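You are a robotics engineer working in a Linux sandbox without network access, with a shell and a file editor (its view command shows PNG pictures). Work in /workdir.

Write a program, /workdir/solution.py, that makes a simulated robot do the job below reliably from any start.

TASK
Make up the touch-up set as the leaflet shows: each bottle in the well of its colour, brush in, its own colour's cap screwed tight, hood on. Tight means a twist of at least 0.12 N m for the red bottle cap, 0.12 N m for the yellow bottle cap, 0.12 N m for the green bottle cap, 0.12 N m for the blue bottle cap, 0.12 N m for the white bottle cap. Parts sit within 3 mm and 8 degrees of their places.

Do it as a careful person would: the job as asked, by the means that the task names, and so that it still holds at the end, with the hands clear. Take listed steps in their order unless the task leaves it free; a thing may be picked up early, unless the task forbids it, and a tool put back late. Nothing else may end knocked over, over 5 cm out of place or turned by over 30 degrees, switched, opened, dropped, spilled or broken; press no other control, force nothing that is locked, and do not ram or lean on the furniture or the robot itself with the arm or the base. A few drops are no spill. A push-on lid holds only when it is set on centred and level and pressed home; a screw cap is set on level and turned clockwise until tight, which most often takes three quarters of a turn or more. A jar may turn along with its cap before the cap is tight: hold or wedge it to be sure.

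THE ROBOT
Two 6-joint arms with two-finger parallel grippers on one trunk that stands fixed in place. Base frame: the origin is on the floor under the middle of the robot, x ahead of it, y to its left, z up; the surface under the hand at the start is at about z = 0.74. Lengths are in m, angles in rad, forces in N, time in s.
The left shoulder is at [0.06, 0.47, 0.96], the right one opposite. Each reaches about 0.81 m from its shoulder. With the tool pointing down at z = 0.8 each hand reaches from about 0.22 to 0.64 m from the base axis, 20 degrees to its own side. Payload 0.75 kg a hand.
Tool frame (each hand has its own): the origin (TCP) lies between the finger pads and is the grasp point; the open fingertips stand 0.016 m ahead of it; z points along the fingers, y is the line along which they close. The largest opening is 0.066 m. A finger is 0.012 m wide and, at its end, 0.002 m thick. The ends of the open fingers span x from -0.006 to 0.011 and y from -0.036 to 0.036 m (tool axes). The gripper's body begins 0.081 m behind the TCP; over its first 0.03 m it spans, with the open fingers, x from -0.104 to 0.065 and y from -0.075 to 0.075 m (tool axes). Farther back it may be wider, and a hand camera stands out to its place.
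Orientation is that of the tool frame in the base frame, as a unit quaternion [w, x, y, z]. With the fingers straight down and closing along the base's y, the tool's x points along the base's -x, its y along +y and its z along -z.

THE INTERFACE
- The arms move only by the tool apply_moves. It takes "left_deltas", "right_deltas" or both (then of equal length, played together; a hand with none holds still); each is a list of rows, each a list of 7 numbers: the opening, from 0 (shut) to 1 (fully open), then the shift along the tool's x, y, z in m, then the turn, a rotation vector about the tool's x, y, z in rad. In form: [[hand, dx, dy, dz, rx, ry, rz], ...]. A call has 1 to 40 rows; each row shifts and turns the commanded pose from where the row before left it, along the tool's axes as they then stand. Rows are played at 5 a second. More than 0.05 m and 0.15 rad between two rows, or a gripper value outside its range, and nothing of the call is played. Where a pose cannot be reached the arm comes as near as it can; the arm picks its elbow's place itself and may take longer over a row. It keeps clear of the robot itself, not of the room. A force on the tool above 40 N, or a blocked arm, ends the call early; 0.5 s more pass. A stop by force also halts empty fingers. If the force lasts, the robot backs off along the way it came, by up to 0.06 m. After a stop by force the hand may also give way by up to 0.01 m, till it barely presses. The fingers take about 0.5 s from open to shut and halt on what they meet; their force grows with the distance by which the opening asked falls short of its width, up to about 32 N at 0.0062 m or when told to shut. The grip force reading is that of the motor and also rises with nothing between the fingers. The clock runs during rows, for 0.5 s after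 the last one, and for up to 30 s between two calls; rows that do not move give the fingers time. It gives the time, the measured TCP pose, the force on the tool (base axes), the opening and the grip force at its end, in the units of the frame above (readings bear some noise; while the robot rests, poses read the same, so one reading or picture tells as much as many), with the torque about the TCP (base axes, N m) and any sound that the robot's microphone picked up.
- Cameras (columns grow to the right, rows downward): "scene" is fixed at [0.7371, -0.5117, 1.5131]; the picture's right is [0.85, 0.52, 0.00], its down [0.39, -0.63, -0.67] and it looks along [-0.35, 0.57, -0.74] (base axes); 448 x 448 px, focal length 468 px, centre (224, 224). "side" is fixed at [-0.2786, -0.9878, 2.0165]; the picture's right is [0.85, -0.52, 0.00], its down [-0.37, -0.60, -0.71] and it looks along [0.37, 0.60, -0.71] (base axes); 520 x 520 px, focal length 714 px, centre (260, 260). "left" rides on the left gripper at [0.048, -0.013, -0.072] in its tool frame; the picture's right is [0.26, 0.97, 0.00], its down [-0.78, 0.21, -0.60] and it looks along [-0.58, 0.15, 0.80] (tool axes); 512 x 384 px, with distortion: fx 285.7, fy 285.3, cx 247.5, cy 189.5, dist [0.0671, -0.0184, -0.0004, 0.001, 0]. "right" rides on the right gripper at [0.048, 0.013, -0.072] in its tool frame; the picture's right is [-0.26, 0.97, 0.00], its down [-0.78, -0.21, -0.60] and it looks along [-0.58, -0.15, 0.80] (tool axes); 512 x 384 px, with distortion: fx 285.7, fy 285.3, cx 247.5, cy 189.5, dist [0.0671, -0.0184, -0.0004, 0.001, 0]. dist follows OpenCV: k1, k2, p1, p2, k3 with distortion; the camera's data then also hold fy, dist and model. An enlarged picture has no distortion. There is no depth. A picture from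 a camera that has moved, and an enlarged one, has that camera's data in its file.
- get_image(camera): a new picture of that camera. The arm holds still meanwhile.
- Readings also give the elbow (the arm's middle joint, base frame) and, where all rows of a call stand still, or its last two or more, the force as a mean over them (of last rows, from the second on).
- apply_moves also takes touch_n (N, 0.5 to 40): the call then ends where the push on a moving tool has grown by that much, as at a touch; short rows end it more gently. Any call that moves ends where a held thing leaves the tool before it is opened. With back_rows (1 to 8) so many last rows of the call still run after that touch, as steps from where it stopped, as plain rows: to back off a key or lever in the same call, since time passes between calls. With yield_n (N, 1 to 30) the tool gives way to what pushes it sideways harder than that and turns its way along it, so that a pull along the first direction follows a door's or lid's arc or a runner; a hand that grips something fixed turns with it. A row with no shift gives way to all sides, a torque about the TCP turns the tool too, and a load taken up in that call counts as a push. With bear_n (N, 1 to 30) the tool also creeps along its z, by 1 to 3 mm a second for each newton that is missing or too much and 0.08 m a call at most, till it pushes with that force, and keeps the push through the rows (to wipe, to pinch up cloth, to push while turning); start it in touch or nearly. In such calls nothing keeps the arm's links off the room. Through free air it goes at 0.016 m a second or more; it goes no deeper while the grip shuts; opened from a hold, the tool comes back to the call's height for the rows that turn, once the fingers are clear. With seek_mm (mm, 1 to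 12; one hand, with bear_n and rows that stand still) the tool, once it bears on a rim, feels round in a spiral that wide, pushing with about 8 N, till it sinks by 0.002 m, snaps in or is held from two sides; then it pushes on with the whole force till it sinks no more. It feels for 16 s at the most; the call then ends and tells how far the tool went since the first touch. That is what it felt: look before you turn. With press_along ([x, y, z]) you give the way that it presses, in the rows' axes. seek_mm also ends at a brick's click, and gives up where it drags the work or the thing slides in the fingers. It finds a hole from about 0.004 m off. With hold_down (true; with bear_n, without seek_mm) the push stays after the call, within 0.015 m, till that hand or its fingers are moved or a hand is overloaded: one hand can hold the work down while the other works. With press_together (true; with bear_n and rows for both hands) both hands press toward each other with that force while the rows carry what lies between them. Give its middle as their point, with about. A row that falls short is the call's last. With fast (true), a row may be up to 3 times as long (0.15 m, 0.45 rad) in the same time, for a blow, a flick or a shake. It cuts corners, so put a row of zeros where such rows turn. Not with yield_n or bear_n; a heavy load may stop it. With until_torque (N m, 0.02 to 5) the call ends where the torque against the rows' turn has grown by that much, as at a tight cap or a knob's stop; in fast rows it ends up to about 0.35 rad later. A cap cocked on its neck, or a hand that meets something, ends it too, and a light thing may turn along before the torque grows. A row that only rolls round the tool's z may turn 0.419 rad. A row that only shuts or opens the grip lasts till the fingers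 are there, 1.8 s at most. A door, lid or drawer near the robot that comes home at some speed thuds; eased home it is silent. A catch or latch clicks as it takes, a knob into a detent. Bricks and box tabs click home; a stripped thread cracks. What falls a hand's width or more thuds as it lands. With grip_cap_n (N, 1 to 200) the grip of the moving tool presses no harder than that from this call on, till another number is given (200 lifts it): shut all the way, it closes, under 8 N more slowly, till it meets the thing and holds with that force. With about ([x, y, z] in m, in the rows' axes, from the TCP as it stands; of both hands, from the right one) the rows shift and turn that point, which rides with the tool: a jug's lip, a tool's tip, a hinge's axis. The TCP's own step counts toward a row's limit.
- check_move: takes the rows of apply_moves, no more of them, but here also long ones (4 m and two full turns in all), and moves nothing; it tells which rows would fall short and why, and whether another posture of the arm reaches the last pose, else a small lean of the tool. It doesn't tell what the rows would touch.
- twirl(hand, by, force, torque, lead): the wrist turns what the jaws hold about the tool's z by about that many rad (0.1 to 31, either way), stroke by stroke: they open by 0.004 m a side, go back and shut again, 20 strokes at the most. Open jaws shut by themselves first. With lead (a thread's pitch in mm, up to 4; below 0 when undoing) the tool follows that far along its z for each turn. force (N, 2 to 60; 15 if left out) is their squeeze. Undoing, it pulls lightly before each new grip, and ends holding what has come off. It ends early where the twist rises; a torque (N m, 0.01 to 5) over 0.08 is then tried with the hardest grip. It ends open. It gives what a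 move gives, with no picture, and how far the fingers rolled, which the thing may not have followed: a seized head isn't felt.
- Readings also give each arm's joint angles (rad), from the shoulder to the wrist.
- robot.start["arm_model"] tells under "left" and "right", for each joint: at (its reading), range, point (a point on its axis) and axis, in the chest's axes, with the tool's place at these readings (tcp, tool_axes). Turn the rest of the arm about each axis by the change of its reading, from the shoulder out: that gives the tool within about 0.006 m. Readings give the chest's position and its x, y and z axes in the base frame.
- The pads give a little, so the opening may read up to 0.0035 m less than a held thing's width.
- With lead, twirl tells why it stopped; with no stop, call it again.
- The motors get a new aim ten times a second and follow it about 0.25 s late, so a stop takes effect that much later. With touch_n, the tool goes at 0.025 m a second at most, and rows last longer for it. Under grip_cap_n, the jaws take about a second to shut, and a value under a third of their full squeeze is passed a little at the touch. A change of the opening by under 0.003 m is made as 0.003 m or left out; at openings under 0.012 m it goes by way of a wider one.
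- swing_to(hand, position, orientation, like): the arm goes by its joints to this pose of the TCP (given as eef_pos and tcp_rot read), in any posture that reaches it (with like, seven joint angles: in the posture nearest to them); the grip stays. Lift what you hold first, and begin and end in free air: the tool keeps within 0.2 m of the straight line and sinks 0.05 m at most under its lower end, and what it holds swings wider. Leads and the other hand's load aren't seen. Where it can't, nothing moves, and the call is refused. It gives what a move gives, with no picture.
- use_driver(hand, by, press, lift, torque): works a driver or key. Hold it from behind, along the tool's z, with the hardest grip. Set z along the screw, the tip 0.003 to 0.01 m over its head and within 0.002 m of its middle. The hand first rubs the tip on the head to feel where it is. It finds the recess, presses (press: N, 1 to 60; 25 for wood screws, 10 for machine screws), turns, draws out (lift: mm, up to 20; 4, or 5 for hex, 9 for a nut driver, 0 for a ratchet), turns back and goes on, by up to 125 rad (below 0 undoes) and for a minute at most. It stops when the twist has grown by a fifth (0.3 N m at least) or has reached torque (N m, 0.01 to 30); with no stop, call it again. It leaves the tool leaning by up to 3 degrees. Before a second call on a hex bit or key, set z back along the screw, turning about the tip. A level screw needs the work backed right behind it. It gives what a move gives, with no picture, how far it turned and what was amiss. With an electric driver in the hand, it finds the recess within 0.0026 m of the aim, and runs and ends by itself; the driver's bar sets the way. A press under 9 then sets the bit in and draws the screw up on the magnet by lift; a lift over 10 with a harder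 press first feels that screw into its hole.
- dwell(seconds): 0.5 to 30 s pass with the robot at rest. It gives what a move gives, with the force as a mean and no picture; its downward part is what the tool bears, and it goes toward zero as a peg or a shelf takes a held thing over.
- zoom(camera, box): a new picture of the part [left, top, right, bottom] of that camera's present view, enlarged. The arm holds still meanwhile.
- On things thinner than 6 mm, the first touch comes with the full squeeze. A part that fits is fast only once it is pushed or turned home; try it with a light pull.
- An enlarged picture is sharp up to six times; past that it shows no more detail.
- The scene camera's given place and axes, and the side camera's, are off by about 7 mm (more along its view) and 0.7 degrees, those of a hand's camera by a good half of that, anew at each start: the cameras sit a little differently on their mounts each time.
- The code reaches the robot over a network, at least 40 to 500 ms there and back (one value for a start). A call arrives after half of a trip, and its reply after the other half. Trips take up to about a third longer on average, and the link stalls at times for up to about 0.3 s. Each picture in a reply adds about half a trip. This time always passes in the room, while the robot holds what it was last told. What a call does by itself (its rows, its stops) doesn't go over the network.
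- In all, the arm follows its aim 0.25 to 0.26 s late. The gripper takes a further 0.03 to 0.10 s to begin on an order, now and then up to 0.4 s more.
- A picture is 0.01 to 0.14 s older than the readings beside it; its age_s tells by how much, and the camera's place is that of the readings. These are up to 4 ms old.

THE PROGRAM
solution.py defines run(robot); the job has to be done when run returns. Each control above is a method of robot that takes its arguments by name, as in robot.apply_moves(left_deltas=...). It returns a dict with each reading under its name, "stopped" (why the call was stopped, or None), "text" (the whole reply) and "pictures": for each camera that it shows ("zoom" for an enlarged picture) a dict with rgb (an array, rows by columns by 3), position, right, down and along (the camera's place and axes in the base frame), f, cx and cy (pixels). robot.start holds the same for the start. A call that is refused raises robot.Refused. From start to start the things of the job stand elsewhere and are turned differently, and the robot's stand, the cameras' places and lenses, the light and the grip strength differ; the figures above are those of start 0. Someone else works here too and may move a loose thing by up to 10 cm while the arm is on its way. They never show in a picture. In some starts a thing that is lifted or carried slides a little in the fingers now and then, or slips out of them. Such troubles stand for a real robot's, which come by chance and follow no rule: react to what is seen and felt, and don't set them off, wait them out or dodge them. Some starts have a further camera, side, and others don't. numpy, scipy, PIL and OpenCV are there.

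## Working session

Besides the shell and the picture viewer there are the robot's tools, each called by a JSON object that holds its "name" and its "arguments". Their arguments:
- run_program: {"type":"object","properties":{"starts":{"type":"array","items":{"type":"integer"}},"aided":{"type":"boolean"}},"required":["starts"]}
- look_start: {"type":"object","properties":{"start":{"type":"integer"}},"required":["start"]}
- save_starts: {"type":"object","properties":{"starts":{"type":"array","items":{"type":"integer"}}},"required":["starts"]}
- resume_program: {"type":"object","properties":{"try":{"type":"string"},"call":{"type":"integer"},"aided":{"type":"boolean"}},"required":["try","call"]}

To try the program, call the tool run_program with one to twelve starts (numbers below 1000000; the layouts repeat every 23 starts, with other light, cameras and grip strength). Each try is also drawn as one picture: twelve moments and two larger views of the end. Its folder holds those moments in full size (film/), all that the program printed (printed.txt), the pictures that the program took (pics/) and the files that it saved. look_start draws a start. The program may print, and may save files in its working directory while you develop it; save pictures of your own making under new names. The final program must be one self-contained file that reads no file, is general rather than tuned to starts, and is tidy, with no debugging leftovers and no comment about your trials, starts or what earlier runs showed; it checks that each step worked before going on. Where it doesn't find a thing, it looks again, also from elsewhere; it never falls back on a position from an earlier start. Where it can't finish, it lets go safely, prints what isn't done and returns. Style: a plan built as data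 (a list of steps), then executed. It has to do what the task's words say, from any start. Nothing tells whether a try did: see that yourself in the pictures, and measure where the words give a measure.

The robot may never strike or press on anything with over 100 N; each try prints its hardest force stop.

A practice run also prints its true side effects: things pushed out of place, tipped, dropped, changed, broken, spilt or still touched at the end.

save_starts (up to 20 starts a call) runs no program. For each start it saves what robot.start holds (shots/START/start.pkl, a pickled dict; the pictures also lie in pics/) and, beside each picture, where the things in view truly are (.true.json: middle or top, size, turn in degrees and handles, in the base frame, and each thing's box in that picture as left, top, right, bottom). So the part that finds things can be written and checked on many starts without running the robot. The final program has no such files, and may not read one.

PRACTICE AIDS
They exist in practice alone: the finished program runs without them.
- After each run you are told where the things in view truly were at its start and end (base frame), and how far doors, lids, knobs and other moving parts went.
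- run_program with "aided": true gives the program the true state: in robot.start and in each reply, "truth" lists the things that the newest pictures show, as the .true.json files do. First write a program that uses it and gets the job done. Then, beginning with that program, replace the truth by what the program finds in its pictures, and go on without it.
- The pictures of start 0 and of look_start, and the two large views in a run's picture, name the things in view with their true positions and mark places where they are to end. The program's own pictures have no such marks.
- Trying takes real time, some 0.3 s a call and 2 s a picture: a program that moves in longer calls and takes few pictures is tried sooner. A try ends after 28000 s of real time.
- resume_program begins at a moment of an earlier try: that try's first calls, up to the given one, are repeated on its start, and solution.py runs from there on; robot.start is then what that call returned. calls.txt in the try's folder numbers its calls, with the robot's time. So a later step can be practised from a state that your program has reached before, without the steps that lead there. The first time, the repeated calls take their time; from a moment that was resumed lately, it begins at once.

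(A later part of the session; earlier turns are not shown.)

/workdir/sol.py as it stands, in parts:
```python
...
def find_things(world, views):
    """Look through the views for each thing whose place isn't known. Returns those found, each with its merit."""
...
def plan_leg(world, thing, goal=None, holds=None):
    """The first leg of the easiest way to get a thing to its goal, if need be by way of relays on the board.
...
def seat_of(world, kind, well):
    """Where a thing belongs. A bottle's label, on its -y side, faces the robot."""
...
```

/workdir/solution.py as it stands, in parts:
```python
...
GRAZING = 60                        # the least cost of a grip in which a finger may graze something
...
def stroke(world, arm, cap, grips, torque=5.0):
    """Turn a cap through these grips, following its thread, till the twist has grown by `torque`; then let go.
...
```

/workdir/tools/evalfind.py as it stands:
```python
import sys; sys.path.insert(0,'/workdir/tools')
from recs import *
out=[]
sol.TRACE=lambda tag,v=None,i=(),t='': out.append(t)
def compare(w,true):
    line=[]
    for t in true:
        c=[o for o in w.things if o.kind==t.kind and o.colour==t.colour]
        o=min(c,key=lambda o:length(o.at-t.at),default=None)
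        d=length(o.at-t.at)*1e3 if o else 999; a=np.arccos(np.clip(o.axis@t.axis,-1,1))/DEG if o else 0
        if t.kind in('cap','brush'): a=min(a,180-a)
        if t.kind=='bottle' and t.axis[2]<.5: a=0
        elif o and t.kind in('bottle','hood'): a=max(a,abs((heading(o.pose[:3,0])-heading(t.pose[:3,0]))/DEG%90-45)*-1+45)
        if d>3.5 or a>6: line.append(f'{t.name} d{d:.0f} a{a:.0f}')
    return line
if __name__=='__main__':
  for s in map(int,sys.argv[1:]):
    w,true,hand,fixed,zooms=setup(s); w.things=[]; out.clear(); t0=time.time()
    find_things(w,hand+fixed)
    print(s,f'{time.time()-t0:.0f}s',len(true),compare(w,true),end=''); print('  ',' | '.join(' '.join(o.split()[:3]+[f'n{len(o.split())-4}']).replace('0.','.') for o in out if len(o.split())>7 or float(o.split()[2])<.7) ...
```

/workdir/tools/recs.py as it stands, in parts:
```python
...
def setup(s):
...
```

```bash
cd /workdir && cat > /tmp/m1.py <<'E'
import sys,resource; sys.path.insert(0,'/workdir/tools')
print(resource.getrusage(0).ru_maxrss>>10)
from evalfind import *
print(resource.getrusage(0).ru_maxrss>>10)
w,true,hand,fixed,zooms=setup(100); del zooms; print(resource.getrusage(0).ru_maxrss>>10,len(hand),len(fixed)); w.things=[]
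find_things(w,hand+fixed); print(resource.getrusage(0).ru_maxrss>>10,compare(w,true))
plan_leg(w,w.things[-1],seat_of(w,'bottle','red')); print(resource.getrusage(0).ru_maxrss>>10)
E
python3 /tmp/m1.py; cat tools/both.sh; tools/both.sh tools/evalfind.py 100 122 2>&1 | cut -c1-200
```

```text
10
81
218 20 8
326 []
#!/bin/bash
# both.sh script a b : run script on starts a..b in two processes
export OMP_NUM_THREADS=1 OPENBLAS_NUM_THREADS=1
python3 $1 $(seq $2 2 $3) > /tmp/a.txt 2>&1 & python3 $1 $(seq $(($2+1)) 2 $3) > /tmp/b.txt 2>&1; wait; cat /tmp/a.txt /tmp/b.txt | sort -s -n -k1,1 | cut -c1-330
100 10s 16 []   
101 10s 16 []   
102 15s 16 []   yellow cap .74 n6 | white bottle .75 n6
103 10s 16 []   
104 9s 16 []   
105 11s 16 []   
106 10s 16 []   
107 10s 16 ['brush d1 a6']   
108 10s 16 []   
109 10s 16 ['brush d2 a11']   
110 11s 16 []   
111 9s 16 []   
112 8s 16 ['brush d1 a6']   
113 10s 16 []   
114 10s 16 ['brush d5 a1']   
115 16s 16 ['white cap d5 a2']   white cap .64 n18
116 11s 16 []   
117 10s 16 []   
118 11s 16 []   green cap .88 n10
119 11s 16 []   
120 11s 16 ['brush d2 a8']   
121 21s 16 ['yellow cap d2 a90']   yellow cap .61 n16 | white bottle .75 n6 | white cap .72 n6 | white brush .72 n6 | white brush .73 n6 | white brush .57 n18
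122 11s 16 ['brush d1 a21', 'brush d2 a7']   Traceback (most recent call last):
  File "/tmp/m1.py", line 7, in <module>
    plan_leg(w,w.things[-1],seat_of(w,'bottle','red')); print(resource.getrusage(0).ru_maxrss>>10)
    ~~~~~~~~^^^^^^^^^^^^^^^^^^^^^^^^^^^^^^^^^^^^^^^^^^
  File "/workdir/sol.py", line 1623, in plan_leg
    raise Cornered
sol.Cornered
```

```bash
cd /workdir
(while true; do free -m | awk '/Mem/{print $3}' >> /tmp/mem.txt; sleep 5; done > /dev/null 2>&1 &) ; grep -c TRACE solution.py
```

```text
23
```

{"name": "run_program", "arguments": {"starts": [208,209,211,214,215,217,219,220,222,224,228,229], "aided": true}}

```text
start 208: the program ran to its end; ended at 1614 s after 694 calls; force stops 0; side effects: none; picture: runs/027_start208/film.png
truly, at the start (base frame, m): red touch-up bottle middle [0.309, 0.334, 0.78], turned 153.0 degrees; brush insert middle [0.412, 0.357, 0.76], turned 59.0 degrees; yellow touch-up bottle middle [0.396, 0.234, 0.78], turned 54.0 degrees; brush insert middle [0.289, 0.072, 0.755], turned -103.0 degrees; green touch-up bottle middle [0.584, 0.346, 0.78], turned 100.0 degrees; brush insert middle [0.442, -0.092, 0.76], turned 125.0 degrees; blue touch-up bottle middle [0.512, 0.39, 0.78], turned 36.0 degrees; brush insert middle [0.523, -0.089, 0.76], turned 122.0 degrees; white touch-up bottle middle [0.286, 0.233, 0.78], turned 8.0 degrees; brush insert middle [0.343, 0.197, 0.76], turned 151.0 degrees; clear hood middle [0.57, 0.08, 0.801], turned -90.0 degrees; red bottle cap middle [0.541, -0.267, 0.765], turned -20.0 degrees; yellow bottle cap middle [0.533, -0.187, 0.765], turned 146.0 degrees; green bottle cap middle [0.542, -0.129, 0.765], turned -13.0 degrees; blue bottle cap middle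 [0.305, -0.083, 0.765], turned -3.0 degrees; white bottle cap middle [0.32, 0.006, 0.765], turned 89.0 degrees
truly, at the end (base frame, m): red touch-up bottle middle [0.488, 0.18, 0.792], turned -91.0 degrees; brush insert middle [0.486, 0.031, 0.806], turned 40.0 degrees; yellow touch-up bottle middle [0.487, 0.13, 0.792], turned -91.0 degrees; brush insert middle [0.487, -0.02, 0.806], turned -158.0 degrees; green touch-up bottle middle [0.487, 0.08, 0.792], turned -91.0 degrees; blue touch-up bottle middle [0.486, 0.03, 0.792], turned -91.0 degrees; white touch-up bottle middle [0.486, -0.021, 0.792], turned -91.0 degrees; brush insert middle [0.487, 0.079, 0.806], turned 87.0 degrees; clear hood middle [0.488, 0.079, 0.813], turned -91.0 degrees; red bottle cap middle [0.488, 0.18, 0.824], turned -33.0 degrees; yellow bottle cap middle [0.487, 0.13, 0.824], turned -175.0 degrees; green bottle cap middle [0.487, 0.08, 0.824], turned -22.0 degrees; blue bottle cap middle [0.486, 0.03, 0.824], turned -44.0 degrees; white bottle cap middle [0.486, -0.021, 0.824], turned 17.0 degrees
a brush into the red bottle: the brush is not in its place
All done.

start 209: the program ran to its end; ended at 1211 s after 643 calls; force stops 0; side effects: none; picture: runs/027_start209/film.png
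truly, at the start (base frame, m): red touch-up bottle middle [0.434, 0.253, 0.78], turned 26.0 degrees; brush insert middle [0.552, 0.481, 0.748], turned 168.0 degrees; yellow touch-up bottle middle [0.561, 0.335, 0.78], turned -118.0 degrees; brush insert middle [0.452, -0.127, 0.76], turned 164.0 degrees; green touch-up bottle middle [0.381, 0.086, 0.78], turned -115.0 degrees; brush insert middle [0.42, -0.141, 0.76], turned -2.0 degrees; blue touch-up bottle middle [0.591, 0.234, 0.78], turned 167.0 degrees; brush insert middle [0.359, 0.306, 0.76], turned 35.0 degrees; white touch-up bottle middle [0.642, 0.291, 0.78], turned -50.0 degrees; brush insert middle [0.367, 0.039, 0.76], turned -161.0 degrees; clear hood middle [0.619, 0.019, 0.801], turned 91.0 degrees; red bottle cap middle [0.51, -0.35, 0.753], turned -1.0 degrees; yellow bottle cap middle [0.356, -0.205, 0.765], turned -95.0 degrees; green bottle cap middle [0.365, -0.25, 0.765], turned 125.0 degrees; blue bottle cap middle [0.58, -0.288, 0.765], turned -22.0 degrees; white bottle cap middle [0.446, -0.25, 0.765], turned -41.0 degrees
truly, at the end (base frame, m): red touch-up bottle middle [0.537, 0.13, 0.792], turned -90.0 degrees; brush insert middle [0.534, 0.03, 0.806], turned 164.0 degrees; yellow touch-up bottle middle [0.536, 0.08, 0.792], turned -90.0 degrees; brush insert middle [0.536, 0.13, 0.806], turned 95.0 degrees; green touch-up bottle middle [0.535, 0.031, 0.792], turned -91.0 degrees; brush insert middle [0.537, -0.069, 0.806], turned 92.0 degrees; blue touch-up bottle middle [0.536, -0.019, 0.792], turned -90.0 degrees; brush insert middle [0.536, -0.018, 0.806], turned 97.0 degrees; white touch-up bottle middle [0.536, -0.069, 0.792], turned -90.0 degrees; brush insert middle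 [0.536, 0.081, 0.806], turned 11.0 degrees; clear hood middle [0.537, 0.031, 0.813], turned 90.0 degrees; red bottle cap middle [0.537, 0.13, 0.824], turned -11.0 degrees; yellow bottle cap middle [0.536, 0.08, 0.824], turned 139.0 degrees; green bottle cap middle [0.535, 0.031, 0.824], turned -2.0 degrees; blue bottle cap middle [0.536, -0.019, 0.824], turned -52.0 degrees; white bottle cap middle [0.536, -0.069, 0.824], turned -109.0 degrees
blue bottle into its well: the blue bottle is not where it was
All done.

start 211: the program ran to its end; ended at 1471 s after 689 calls; force stops 0; side effects: none; picture: runs/027_start211/film.png
truly, at the start (base frame, m): red touch-up bottle middle [0.353, 0.16, 0.78], turned 28.0 degrees; brush insert middle [0.328, -0.021, 0.76], turned -54.0 degrees; yellow touch-up bottle middle [0.541, 0.229, 0.78], turned -32.0 degrees; brush insert middle [0.345, 0.21, 0.76], turned 87.0 degrees; green touch-up bottle middle [0.462, 0.219, 0.78], turned -47.0 degrees; brush insert middle [0.432, 0.139, 0.762], turned -119.0 degrees; blue touch-up bottle middle [0.342, 0.376, 0.78], turned -22.0 degrees; brush insert middle [0.314, -0.214, 0.76], turned 59.0 degrees; white touch-up bottle middle [0.286, 0.134, 0.78], turned -123.0 degrees; brush insert middle [0.415, 0.192, 0.76], turned 40.0 degrees; clear hood middle [0.562, 0.063, 0.801], turned -94.0 degrees; red bottle cap middle [0.572, -0.258, 0.765], turned 140.0 degrees; yellow bottle cap middle [0.291, -0.131, 0.765], turned 35.0 degrees; green bottle cap middle [0.306, -0.264, 0.765], turned -67.0 degrees; blue bottle cap middle [0.526, -0.262, 0.765], turned -102.0 degrees; white bottle cap middle [0.419, -0.271, 0.765], turned 29.0 degrees
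truly, at the end (base frame, m): red touch-up bottle middle [0.485, 0.131, 0.792], turned -90.0 degrees; brush insert middle [0.484, 0.08, 0.806], turned 31.0 degrees; yellow touch-up bottle middle [0.484, 0.08, 0.792], turned -90.0 degrees; brush insert middle [0.484, -0.019, 0.806], turned 56.0 degrees; green touch-up bottle middle [0.485, 0.03, 0.792], turned -90.0 degrees; brush insert middle [0.485, 0.131, 0.806], turned 124.0 degrees; blue touch-up bottle middle [0.484, -0.019, 0.792], turned -89.0 degrees; brush insert middle [0.485, 0.03, 0.806], turned 89.0 degrees; white touch-up bottle middle [0.484, -0.069, 0.792], turned -90.0 degrees; brush insert middle [0.483, -0.069, 0.806], turned 137.0 degrees; clear hood middle [0.484, 0.03, 0.813], turned -90.0 degrees; red bottle cap middle [0.485, 0.131, 0.824], turned 52.0 degrees; yellow bottle cap middle [0.484, 0.08, 0.824], turned -1.0 degrees; green bottle cap middle [0.485, 0.03, 0.824], turned -73.0 degrees; blue bottle cap middle [0.484, -0.019, 0.824], turned -140.0 degrees; white bottle cap middle [0.484, -0.069, 0.824], turned -25.0 degrees
yellow bottle into its well: the left arm stopped on its way: stopped in row 5 (left hand): the held thing left the tool; the commanded pose is now the measured one
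a brush into the red bottle: missed the brush
All done.

start 214: the program ran to its end; ended at 1309 s after 551 calls; force stops 0; side effects: none; picture: runs/027_start214/film.png
truly, at the start (base frame, m): red touch-up bottle middle [0.418, 0.23, 0.78], turned 0.0 degrees; brush insert middle [0.516, 0.362, 0.76], turned 112.0 degrees; yellow touch-up bottle middle [0.291, 0.137, 0.78], turned -105.0 degrees; brush insert middle [0.434, 0.059, 0.76], turned 7.0 degrees; green touch-up bottle middle [0.57, 0.325, 0.78], turned 128.0 degrees; brush insert middle [0.537, 0.271, 0.76], turned -147.0 degrees; blue touch-up bottle middle [0.454, 0.279, 0.78], turned 159.0 degrees; brush insert middle [0.278, -0.095, 0.752], turned 54.0 degrees; white touch-up bottle middle [0.329, 0.3, 0.78], turned -147.0 degrees; brush insert middle [0.424, 0.162, 0.76], turned 157.0 degrees; clear hood middle [0.57, 0.03, 0.801], turned -90.0 degrees; red bottle cap middle [0.348, -0.296, 0.765], turned 10.0 degrees; yellow bottle cap middle [0.435, -0.22, 0.765], turned -155.0 degrees; green bottle cap middle [0.321, 0.039, 0.765], turned 16.0 degrees; blue bottle cap middle [0.52, -0.242, 0.765], turned -51.0 degrees; white bottle cap middle [0.327, -0.226, 0.765], turned 94.0 degrees
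truly, at the end (base frame, m): red touch-up bottle middle [0.484, 0.132, 0.792], turned -89.0 degrees; brush insert middle [0.485, 0.081, 0.806], turned 89.0 degrees; yellow touch-up bottle middle [0.484, 0.081, 0.792], turned -91.0 degrees; brush insert middle [0.485, 0.132, 0.806], turned 88.0 degrees; green touch-up bottle middle [0.485, 0.031, 0.792], turned -90.0 degrees; brush insert middle [0.485, -0.018, 0.806], turned 62.0 degrees; blue touch-up bottle middle [0.485, -0.018, 0.792], turned -90.0 degrees; brush insert middle [0.483, -0.069, 0.806], turned -93.0 degrees; white touch-up bottle middle [0.484, -0.069, 0.792], turned -91.0 degrees; brush insert middle [0.484, 0.031, 0.806], turned 39.0 degrees; clear hood middle [0.484, 0.031, 0.813], turned -90.0 degrees; red bottle cap middle [0.484, 0.132, 0.824], turned -95.0 degrees; yellow bottle cap middle [0.484, 0.081, 0.824], turned 123.0 degrees; green bottle cap middle [0.485, 0.031, 0.824], turned -37.0 degrees; blue bottle cap middle [0.485, -0.018, 0.824], turned -98.0 degrees; white bottle cap middle [0.484, -0.069, 0.824], turned 57.0 degrees
All done.

start 215: the program ran to its end; ended at 1615 s after 808 calls; force stops 0; side effects: none; picture: runs/027_start215/film.png
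truly, at the start (base frame, m): red touch-up bottle middle [0.297, 0.302, 0.78], turned 160.0 degrees; brush insert middle [0.341, 0.096, 0.76], turned 25.0 degrees; yellow touch-up bottle middle [0.54, 0.305, 0.78], turned 170.0 degrees; brush insert middle [0.359, 0.25, 0.76], turned -177.0 degrees; green touch-up bottle middle [0.578, 0.198, 0.78], turned 163.0 degrees; brush insert middle [0.357, -0.236, 0.76], turned 27.0 degrees; blue touch-up bottle middle [0.333, 0.015, 0.78], turned 72.0 degrees; brush insert middle [0.342, -0.167, 0.76], turned 130.0 degrees; white touch-up bottle middle [0.496, 0.453, 0.755], turned -101.0 degrees; brush insert middle [0.394, -0.227, 0.76], turned -66.0 degrees; clear hood middle [0.57, 0.03, 0.801], turned -90.0 degrees; red bottle cap middle [0.579, -0.138, 0.765], turned 49.0 degrees; yellow bottle cap middle [0.448, -0.315, 0.765], turned 157.0 degrees; green bottle cap middle [0.57, -0.273, 0.765], turned 32.0 degrees; blue bottle cap middle [0.33, -0.063, 0.765], turned 160.0 degrees; white bottle cap middle [0.511, -0.307, 0.765], turned 59.0 degrees
truly, at the end (base frame, m): red touch-up bottle middle [0.486, 0.131, 0.792], turned -91.0 degrees; brush insert middle [0.359, 0.064, 0.76], turned 25.0 degrees; yellow touch-up bottle middle [0.485, 0.081, 0.792], turned -92.0 degrees; brush insert middle [0.486, 0.031, 0.806], turned 31.0 degrees; green touch-up bottle middle [0.485, 0.031, 0.792], turned -90.0 degrees; brush insert middle [0.485, -0.019, 0.806], turned -105.0 degrees; blue touch-up bottle middle [0.485, -0.019, 0.792], turned -90.0 degrees; brush insert middle [0.487, 0.13, 0.806], turned 87.0 degrees; white touch-up bottle middle [0.496, 0.453, 0.755], turned -101.0 degrees; brush insert middle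 [0.485, 0.082, 0.806], turned 56.0 degrees; clear hood middle [0.57, 0.03, 0.801], turned -90.0 degrees; red bottle cap middle [0.486, 0.131, 0.824], turned -25.0 degrees; yellow bottle cap middle [0.485, 0.081, 0.824], turned 68.0 degrees; green bottle cap middle [0.485, 0.031, 0.824], turned 21.0 degrees; blue bottle cap middle [0.485, -0.019, 0.824], turned 87.0 degrees; white bottle cap middle [0.511, -0.307, 0.765], turned 59.0 degrees
white bottle into its well: the left arm stopped on its way: stopped in row 34 (left hand): the arm was blocked; the commanded pose is now the measured one
white bottle into its well: the left arm stopped on its way: stopped in row 33 (left hand): the arm was blocked; the commanded pose is now the measured one
white bottle into its well: the left arm stopped on its way: stopped in row 17 (left hand): the arm was blocked; the commanded pose is now the measured one
white bottle into its well: the left arm stopped on its way: stopped in row 17 (left hand): the arm was blocked; the commanded pose is now the measured one
white bottle into its well: the left arm stopped on its way: stopped in row 17 (left hand): the arm was blocked; the commanded pose is now the measured one
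Not done: white bottle into its well; a brush into the white bottle; white cap screwed tight; hood on

start 217: the program ran to its end; ended at 1250 s after 580 calls; force stops 0; side effects: none; picture: runs/027_start217/film.png
truly, at the start (base frame, m): red touch-up bottle middle [0.292, 0.109, 0.78], turned -14.0 degrees; brush insert middle [0.36, -0.208, 0.76], turned -165.0 degrees; yellow touch-up bottle middle [0.321, 0.162, 0.78], turned -117.0 degrees; brush insert middle [0.393, 0.285, 0.76], turned 131.0 degrees; green touch-up bottle middle [0.306, 0.309, 0.78], turned -75.0 degrees; brush insert middle [0.459, -0.243, 0.76], turned -35.0 degrees; blue touch-up bottle middle [0.395, 0.358, 0.78], turned 118.0 degrees; brush insert middle [0.316, 0.237, 0.76], turned -95.0 degrees; white touch-up bottle middle [0.422, 0.136, 0.78], turned 80.0 degrees; brush insert middle [0.559, 0.209, 0.76], turned 29.0 degrees; clear hood middle [0.57, 0.03, 0.801], turned -90.0 degrees; red bottle cap middle [0.395, -0.158, 0.765], turned 1.0 degrees; yellow bottle cap middle [0.45, -0.284, 0.765], turned 101.0 degrees; green bottle cap middle [0.336, 0.029, 0.765], turned -136.0 degrees; blue bottle cap middle [0.323, -0.278, 0.765], turned -180.0 degrees; white bottle cap middle [0.53, -0.206, 0.765], turned -77.0 degrees
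truly, at the end (base frame, m): red touch-up bottle middle [0.486, 0.129, 0.792], turned -90.0 degrees; brush insert middle [0.486, -0.02, 0.806], turned 125.0 degrees; yellow touch-up bottle middle [0.485, 0.079, 0.792], turned -91.0 degrees; brush insert middle [0.484, 0.029, 0.806], turned 37.0 degrees; green touch-up bottle middle [0.485, 0.029, 0.792], turned -90.0 degrees; brush insert middle [0.487, 0.128, 0.806], turned 68.0 degrees; blue touch-up bottle middle [0.486, -0.02, 0.792], turned -89.0 degrees; brush insert middle [0.485, 0.078, 0.806], turned 82.0 degrees; white touch-up bottle middle [0.485, -0.07, 0.792], turned -89.0 degrees; brush insert middle [0.486, -0.07, 0.806], turned 53.0 degrees; clear hood middle [0.485, 0.029, 0.813], turned -90.0 degrees; red bottle cap middle [0.486, 0.129, 0.824], turned -113.0 degrees; yellow bottle cap middle [0.485, 0.079, 0.824], turned 9.0 degrees; green bottle cap middle [0.485, 0.029, 0.824], turned 130.0 degrees; blue bottle cap middle [0.486, -0.02, 0.824], turned 63.0 degrees; white bottle cap middle [0.485, -0.07, 0.824], turned -124.0 degrees
All done.

start 219: the program ran to its end; ended at 1634 s after 761 calls; force stops 0; side effects: none; picture: runs/027_start219/film.png
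truly, at the start (base frame, m): red touch-up bottle middle [0.294, 0.139, 0.78], turned 94.0 degrees; brush insert middle [0.424, -0.093, 0.76], turned -141.0 degrees; yellow touch-up bottle middle [0.518, 0.334, 0.78], turned 105.0 degrees; brush insert middle [0.558, 0.265, 0.76], turned 174.0 degrees; green touch-up bottle middle [0.462, 0.293, 0.78], turned 40.0 degrees; brush insert middle [0.344, 0.216, 0.76], turned -172.0 degrees; blue touch-up bottle middle [0.386, 0.201, 0.78], turned -1.0 degrees; brush insert middle [0.293, 0.306, 0.76], turned 156.0 degrees; white touch-up bottle middle [0.34, 0.324, 0.78], turned 46.0 degrees; brush insert middle [0.52, -0.304, 0.76], turned 167.0 degrees; clear hood middle [0.57, 0.03, 0.801], turned -90.0 degrees; red bottle cap middle [0.314, -0.013, 0.765], turned -74.0 degrees; yellow bottle cap middle [0.304, 0.044, 0.765], turned 149.0 degrees; green bottle cap middle [0.326, -0.304, 0.765], turned -107.0 degrees; blue bottle cap middle [0.298, -0.159, 0.765], turned -157.0 degrees; white bottle cap middle [0.38, -0.362, 0.753], turned -179.0 degrees
truly, at the end (base frame, m): red touch-up bottle middle [0.486, 0.131, 0.792], turned -90.0 degrees; brush insert middle [0.487, 0.132, 0.806], turned 94.0 degrees; yellow touch-up bottle middle [0.486, 0.081, 0.792], turned -90.0 degrees; brush insert middle [0.486, -0.019, 0.806], turned 87.0 degrees; green touch-up bottle middle [0.486, 0.031, 0.792], turned -90.0 degrees; brush insert middle [0.485, 0.081, 0.806], turned 24.0 degrees; blue touch-up bottle middle [0.486, -0.019, 0.792], turned -90.0 degrees; brush insert middle [0.487, -0.069, 0.806], turned 70.0 degrees; white touch-up bottle middle [0.486, -0.069, 0.792], turned -90.0 degrees; brush insert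 middle [0.487, 0.03, 0.806], turned 120.0 degrees; clear hood middle [0.486, 0.031, 0.813], turned -90.0 degrees; red bottle cap middle [0.486, 0.131, 0.824], turned -169.0 degrees; yellow bottle cap middle [0.486, 0.081, 0.824], turned 54.0 degrees; green bottle cap middle [0.486, 0.031, 0.824], turned 159.0 degrees; blue bottle cap middle [0.486, -0.019, 0.824], turned 64.0 degrees; white bottle cap middle [0.486, -0.069, 0.824], turned 97.0 degrees
red cap screwed tight: the red cap would not go in
All done.

start 220: the program ran to its end; ended at 1207 s after 556 calls; force stops 0; side effects: none; picture: runs/027_start220/film.png
truly, at the start (base frame, m): red touch-up bottle middle [0.295, 0.092, 0.78], turned -168.0 degrees; brush insert middle [0.296, -0.102, 0.76], turned 94.0 degrees; yellow touch-up bottle middle [0.413, 0.386, 0.78], turned -56.0 degrees; brush insert middle [0.291, 0.261, 0.76], turned 131.0 degrees; green touch-up bottle middle [0.583, 0.303, 0.78], turned -154.0 degrees; brush insert middle [0.311, 0.038, 0.76], turned 28.0 degrees; blue touch-up bottle middle [0.348, 0.334, 0.78], turned -112.0 degrees; brush insert middle [0.39, -0.106, 0.76], turned -23.0 degrees; white touch-up bottle middle [0.478, 0.293, 0.78], turned 81.0 degrees; brush insert middle [0.353, 0.002, 0.76], turned 86.0 degrees; clear hood middle [0.57, 0.03, 0.801], turned -90.0 degrees; red bottle cap middle [0.514, -0.286, 0.765], turned 171.0 degrees; yellow bottle cap middle [0.427, -0.351, 0.753], turned -5.0 degrees; green bottle cap middle [0.331, -0.223, 0.765], turned 52.0 degrees; blue bottle cap middle [0.563, -0.26, 0.765], turned 10.0 degrees; white bottle cap middle [0.42, 0.155, 0.765], turned -61.0 degrees
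truly, at the end (base frame, m): red touch-up bottle middle [0.484, 0.129, 0.792], turned -87.0 degrees; brush insert middle [0.484, -0.022, 0.806], turned 118.0 degrees; yellow touch-up bottle middle [0.484, 0.079, 0.792], turned -89.0 degrees; brush insert middle [0.484, 0.03, 0.806], turned 26.0 degrees; green touch-up bottle middle [0.484, 0.029, 0.792], turned -90.0 degrees; brush insert middle [0.484, -0.071, 0.806], turned 95.0 degrees; blue touch-up bottle middle [0.484, -0.02, 0.792], turned -90.0 degrees; brush insert middle [0.484, 0.079, 0.806], turned 82.0 degrees; white touch-up bottle middle [0.483, -0.071, 0.792], turned -90.0 degrees; brush insert middle [0.483, 0.13, 0.806], turned 61.0 degrees; clear hood middle [0.483, 0.03, 0.813], turned -90.0 degrees; red bottle cap middle [0.484, 0.129, 0.824], turned 75.0 degrees; yellow bottle cap middle [0.484, 0.079, 0.824], turned 52.0 degrees; green bottle cap middle [0.484, 0.029, 0.824], turned 46.0 degrees; blue bottle cap middle [0.484, -0.02, 0.824], turned -29.0 degrees; white bottle cap middle [0.483, -0.071, 0.824], turned -93.0 degrees
All done.

start 222: the program ran to its end; ended at 2828 s after 1362 calls; force stops 0; side effects: none; picture: runs/027_start222/film.png
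truly, at the start (base frame, m): red touch-up bottle middle [0.38, 0.388, 0.78], turned -65.0 degrees; brush insert middle [0.35, 0.284, 0.76], turned 88.0 degrees; yellow touch-up bottle middle [0.403, 0.336, 0.78], turned -83.0 degrees; brush insert middle [0.637, 0.288, 0.76], turned 161.0 degrees; green touch-up bottle middle [0.603, 0.346, 0.78], turned -96.0 degrees; brush insert middle [0.467, -0.034, 0.76], turned -152.0 degrees; blue touch-up bottle middle [0.611, 0.465, 0.78], turned 135.0 degrees; brush insert middle [0.525, -0.044, 0.76], turned 40.0 degrees; white touch-up bottle middle [0.47, 0.263, 0.78], turned -1.0 degrees; brush insert middle [0.356, -0.193, 0.76], turned -81.0 degrees; clear hood middle [0.545, -0.204, 0.801], turned 179.0 degrees; red bottle cap middle [0.538, -0.12, 0.765], turned -179.0 degrees; yellow bottle cap middle [0.59, -0.136, 0.765], turned 150.0 degrees; green bottle cap middle [0.45, -0.103, 0.765], turned 141.0 degrees; blue bottle cap middle [0.575, -0.077, 0.765], turned 145.0 degrees; white bottle cap middle [0.351, -0.152, 0.765], turned -112.0 degrees
truly, at the end (base frame, m): red touch-up bottle middle [0.535, 0.23, 0.792], turned -88.0 degrees; brush insert middle [0.535, 0.131, 0.806], turned 80.0 degrees; yellow touch-up bottle middle [0.535, 0.18, 0.792], turned -90.0 degrees; brush insert middle [0.535, 0.18, 0.806], turned 107.0 degrees; green touch-up bottle middle [0.535, 0.131, 0.792], turned -91.0 degrees; brush insert middle [0.535, 0.03, 0.806], turned -156.0 degrees; blue touch-up bottle middle [0.534, 0.08, 0.792], turned -89.0 degrees; brush insert middle [0.535, 0.231, 0.806], turned 20.0 degrees; white touch-up bottle middle [0.534, 0.03, 0.792], turned -89.0 degrees; brush insert middle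 [0.534, 0.08, 0.806], turned 136.0 degrees; clear hood middle [0.366, 0.015, 0.78], turned 119.0 degrees; red bottle cap middle [0.535, 0.23, 0.824], turned 161.0 degrees; yellow bottle cap middle [0.535, 0.18, 0.824], turned 143.0 degrees; green bottle cap middle [0.535, 0.131, 0.824], turned 164.0 degrees; blue bottle cap middle [0.534, 0.08, 0.824], turned 109.0 degrees; white bottle cap middle [0.534, 0.03, 0.824], turned -128.0 degrees
blue bottle into its well: the left arm stopped: stopped in row 4 (left hand): the held thing left the tool; the commanded pose is now the measured one
yellow cap screwed tight: the yellow cap is not where it was
hood on: missed the hood
hood on: found no dark hood
hood on: no grip gets the hood to its place
hood on: found no dark hood
hood on: no grip gets the hood to its place
Not done: hood on

start 224: the program ran to its end; ended at 1499 s after 729 calls; force stops 0; side effects: none; picture: runs/027_start224/film.png
truly, at the start (base frame, m): red touch-up bottle middle [0.334, 0.033, 0.78], turned 26.0 degrees; brush insert middle [0.353, 0.155, 0.76], turned 14.0 degrees; yellow touch-up bottle middle [0.439, 0.443, 0.755], turned 169.0 degrees; brush insert middle [0.43, -0.145, 0.76], turned 113.0 degrees; green touch-up bottle middle [0.466, 0.34, 0.78], turned 169.0 degrees; brush insert middle [0.516, 0.297, 0.76], turned 11.0 degrees; blue touch-up bottle middle [0.537, 0.238, 0.78], turned 37.0 degrees; brush insert middle [0.345, -0.013, 0.76], turned -113.0 degrees; white touch-up bottle middle [0.402, 0.162, 0.78], turned -108.0 degrees; brush insert middle [0.287, 0.24, 0.755], turned -63.0 degrees; clear hood middle [0.57, 0.03, 0.801], turned -90.0 degrees; red bottle cap middle [0.334, -0.142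, 0.765], turned 45.0 degrees; yellow bottle cap middle [0.297, -0.059, 0.765], turned 41.0 degrees; green bottle cap middle [0.367, -0.298, 0.765], turned 175.0 degrees; blue bottle cap middle [0.403, -0.233, 0.765], turned 21.0 degrees; white bottle cap middle [0.528, -0.215, 0.765], turned -172.0 degrees
truly, at the end (base frame, m): red touch-up bottle middle [0.485, 0.131, 0.792], turned -88.0 degrees; brush insert middle [0.486, 0.131, 0.806], turned 69.0 degrees; yellow touch-up bottle middle [0.485, 0.081, 0.792], turned -90.0 degrees; brush insert middle [0.485, 0.081, 0.806], turned 89.0 degrees; green touch-up bottle middle [0.484, 0.031, 0.792], turned -90.0 degrees; brush insert middle [0.483, 0.031, 0.806], turned 50.0 degrees; blue touch-up bottle middle [0.484, -0.019, 0.792], turned -90.0 degrees; brush insert middle [0.484, -0.019, 0.806], turned 69.0 degrees; white touch-up bottle middle [0.484, -0.069, 0.792], turned -90.0 degrees; brush insert middle [0.483, -0.068, 0.806], turned 118.0 degrees; clear hood middle [0.485, 0.032, 0.813], turned -90.0 degrees; red bottle cap middle [0.485, 0.131, 0.824], turned 50.0 degrees; yellow bottle cap middle [0.485, 0.081, 0.824], turned -10.0 degrees; green bottle cap middle [0.484, 0.031, 0.824], turned 77.0 degrees; blue bottle cap middle [0.484, -0.019, 0.824], turned -64.0 degrees; white bottle cap middle [0.484, -0.069, 0.824], turned 146.0 degrees
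yellow bottle into its well: the left arm stopped on its way: stopped in row 29 (left hand): the arm was blocked; the commanded pose is now the measured one
yellow bottle into its well: the left arm stopped on its way: stopped in row 29 (left hand): the arm was blocked; the commanded pose is now the measured one
All done.

start 228: the program ran to its end; ended at 1428 s after 647 calls; force stops 0; side effects: none; picture: runs/027_start228/film.png
truly, at the start (base frame, m): red touch-up bottle middle [0.523, 0.273, 0.78], turned 120.0 degrees; brush insert middle [0.327, -0.084, 0.76], turned -63.0 degrees; yellow touch-up bottle middle [0.528, 0.38, 0.78], turned 166.0 degrees; brush insert middle [0.345, 0.219, 0.76], turned 110.0 degrees; green touch-up bottle middle [0.323, 0.365, 0.78], turned 171.0 degrees; brush insert middle [0.38, 0.195, 0.76], turned 110.0 degrees; blue touch-up bottle middle [0.289, -0.016, 0.78], turned -74.0 degrees; brush insert middle [0.43, -0.09, 0.762], turned -83.0 degrees; white touch-up bottle middle [0.303, 0.117, 0.78], turned -37.0 degrees; brush insert middle [0.432, 0.127, 0.76], turned -170.0 degrees; clear hood middle [0.57, 0.03, 0.801], turned -90.0 degrees; red bottle cap middle [0.429, -0.229, 0.765], turned -170.0 degrees; yellow bottle cap middle [0.558, -0.206, 0.765], turned 23.0 degrees; green bottle cap middle [0.508, -0.283, 0.765], turned 85.0 degrees; blue bottle cap middle [0.39, -0.153, 0.765], turned 84.0 degrees; white bottle cap middle [0.465, -0.362, 0.753], turned -169.0 degrees
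truly, at the end (base frame, m): red touch-up bottle middle [0.484, 0.13, 0.792], turned -87.0 degrees; brush insert middle [0.485, 0.079, 0.806], turned 78.0 degrees; yellow touch-up bottle middle [0.485, 0.08, 0.792], turned -91.0 degrees; brush insert middle [0.486, -0.022, 0.806], turned 71.0 degrees; green touch-up bottle middle [0.485, 0.03, 0.792], turned -90.0 degrees; brush insert middle [0.484, 0.029, 0.806], turned 33.0 degrees; blue touch-up bottle middle [0.485, -0.021, 0.792], turned -90.0 degrees; brush insert middle [0.485, -0.07, 0.806], turned 124.0 degrees; white touch-up bottle middle [0.485, -0.07, 0.792], turned -90.0 degrees; brush insert middle [0.484, 0.13, 0.806], turned 133.0 degrees; clear hood middle [0.485, 0.029, 0.813], turned -90.0 degrees; red bottle cap middle [0.484, 0.13, 0.824], turned -110.0 degrees; yellow bottle cap middle [0.485, 0.08, 0.824], turned 34.0 degrees; green bottle cap middle [0.485, 0.03, 0.824], turned -7.0 degrees; blue bottle cap middle [0.485, -0.021, 0.824], turned 14.0 degrees; white bottle cap middle [0.485, -0.07, 0.824], turned -117.0 degrees
blue bottle into its well: the blue bottle is not where it was
All done.

start 229: the program ran to its end; ended at 1266 s after 646 calls; force stops 0; side effects: none; picture: runs/027_start229/film.png
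truly, at the start (base frame, m): red touch-up bottle middle [0.476, 0.426, 0.78], turned -67.0 degrees; brush insert middle [0.538, 0.401, 0.76], turned 76.0 degrees; yellow touch-up bottle middle [0.434, 0.36, 0.78], turned 18.0 degrees; brush insert middle [0.416, -0.096, 0.76], turned -105.0 degrees; green touch-up bottle middle [0.644, 0.374, 0.78], turned -112.0 degrees; brush insert middle [0.444, 0.125, 0.76], turned 123.0 degrees; blue touch-up bottle middle [0.433, 0.219, 0.78], turned 110.0 degrees; brush insert middle [0.388, -0.157, 0.755], turned -75.0 degrees; white touch-up bottle middle [0.655, 0.269, 0.78], turned -55.0 degrees; brush insert middle [0.48, -0.263, 0.76], turned 166.0 degrees; clear hood middle [0.67, 0.08, 0.801], turned -90.0 degrees; red bottle cap middle [0.398, 0.003, 0.765], turned -36.0 degrees; yellow bottle cap middle [0.6, -0.131, 0.765], turned -20.0 degrees; green bottle cap middle [0.396, -0.054, 0.765], turned -153.0 degrees; blue bottle cap middle [0.427, -0.151, 0.765], turned 87.0 degrees; white bottle cap middle [0.621, -0.274, 0.765], turned -145.0 degrees
truly, at the end (base frame, m): red touch-up bottle middle [0.584, 0.181, 0.792], turned -90.0 degrees; brush insert middle [0.585, 0.132, 0.806], turned 2.0 degrees; yellow touch-up bottle middle [0.584, 0.131, 0.792], turned -90.0 degrees; brush insert middle [0.584, -0.019, 0.806], turned 151.0 degrees; green touch-up bottle middle [0.584, 0.081, 0.792], turned -90.0 degrees; brush insert middle [0.585, 0.18, 0.806], turned 104.0 degrees; blue touch-up bottle middle [0.584, 0.031, 0.792], turned -89.0 degrees; brush insert middle [0.585, 0.03, 0.806], turned 117.0 degrees; white touch-up bottle middle [0.584, -0.019, 0.792], turned -90.0 degrees; brush insert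 middle [0.585, 0.081, 0.806], turned 135.0 degrees; clear hood middle [0.585, 0.08, 0.813], turned -90.0 degrees; red bottle cap middle [0.584, 0.181, 0.824], turned -81.0 degrees; yellow bottle cap middle [0.584, 0.131, 0.824], turned -55.0 degrees; green bottle cap middle [0.584, 0.081, 0.824], turned 165.0 degrees; blue bottle cap middle [0.584, 0.031, 0.824], turned -40.0 degrees; white bottle cap middle [0.584, -0.019, 0.824], turned 129.0 degrees
All done.
```

```bash
cd /workdir; sort -k3 -n /tmp/mem.txt | grep Mem | awk '{print $3,$7}' | sort -n | tail -2; pkill -f "free -m"; ps aux | grep -v grep | grep -c "while true"; ls runs | tail -14; wc -l src/*.py
```

```text
0
025_start5
026_start5
027_start208
027_start209
027_start211
027_start214
027_start215
027_start217
027_start219
027_start220
027_start222
027_start224
027_start228
027_start229
    21 src/00_head.py
   135 src/10_geometry.py
   103 src/20_shapes.py
   256 src/30_vision.py
   204 src/40_arm.py
    76 src/50_calibration.py
   251 src/60_world.py
   237 src/62_finding.py
    56 src/63_marks.py
   107 src/65_survey.py
   209 src/70_plan.py
   178 src/80_hands.py
   280 src/90_job.py
  2113 total
```

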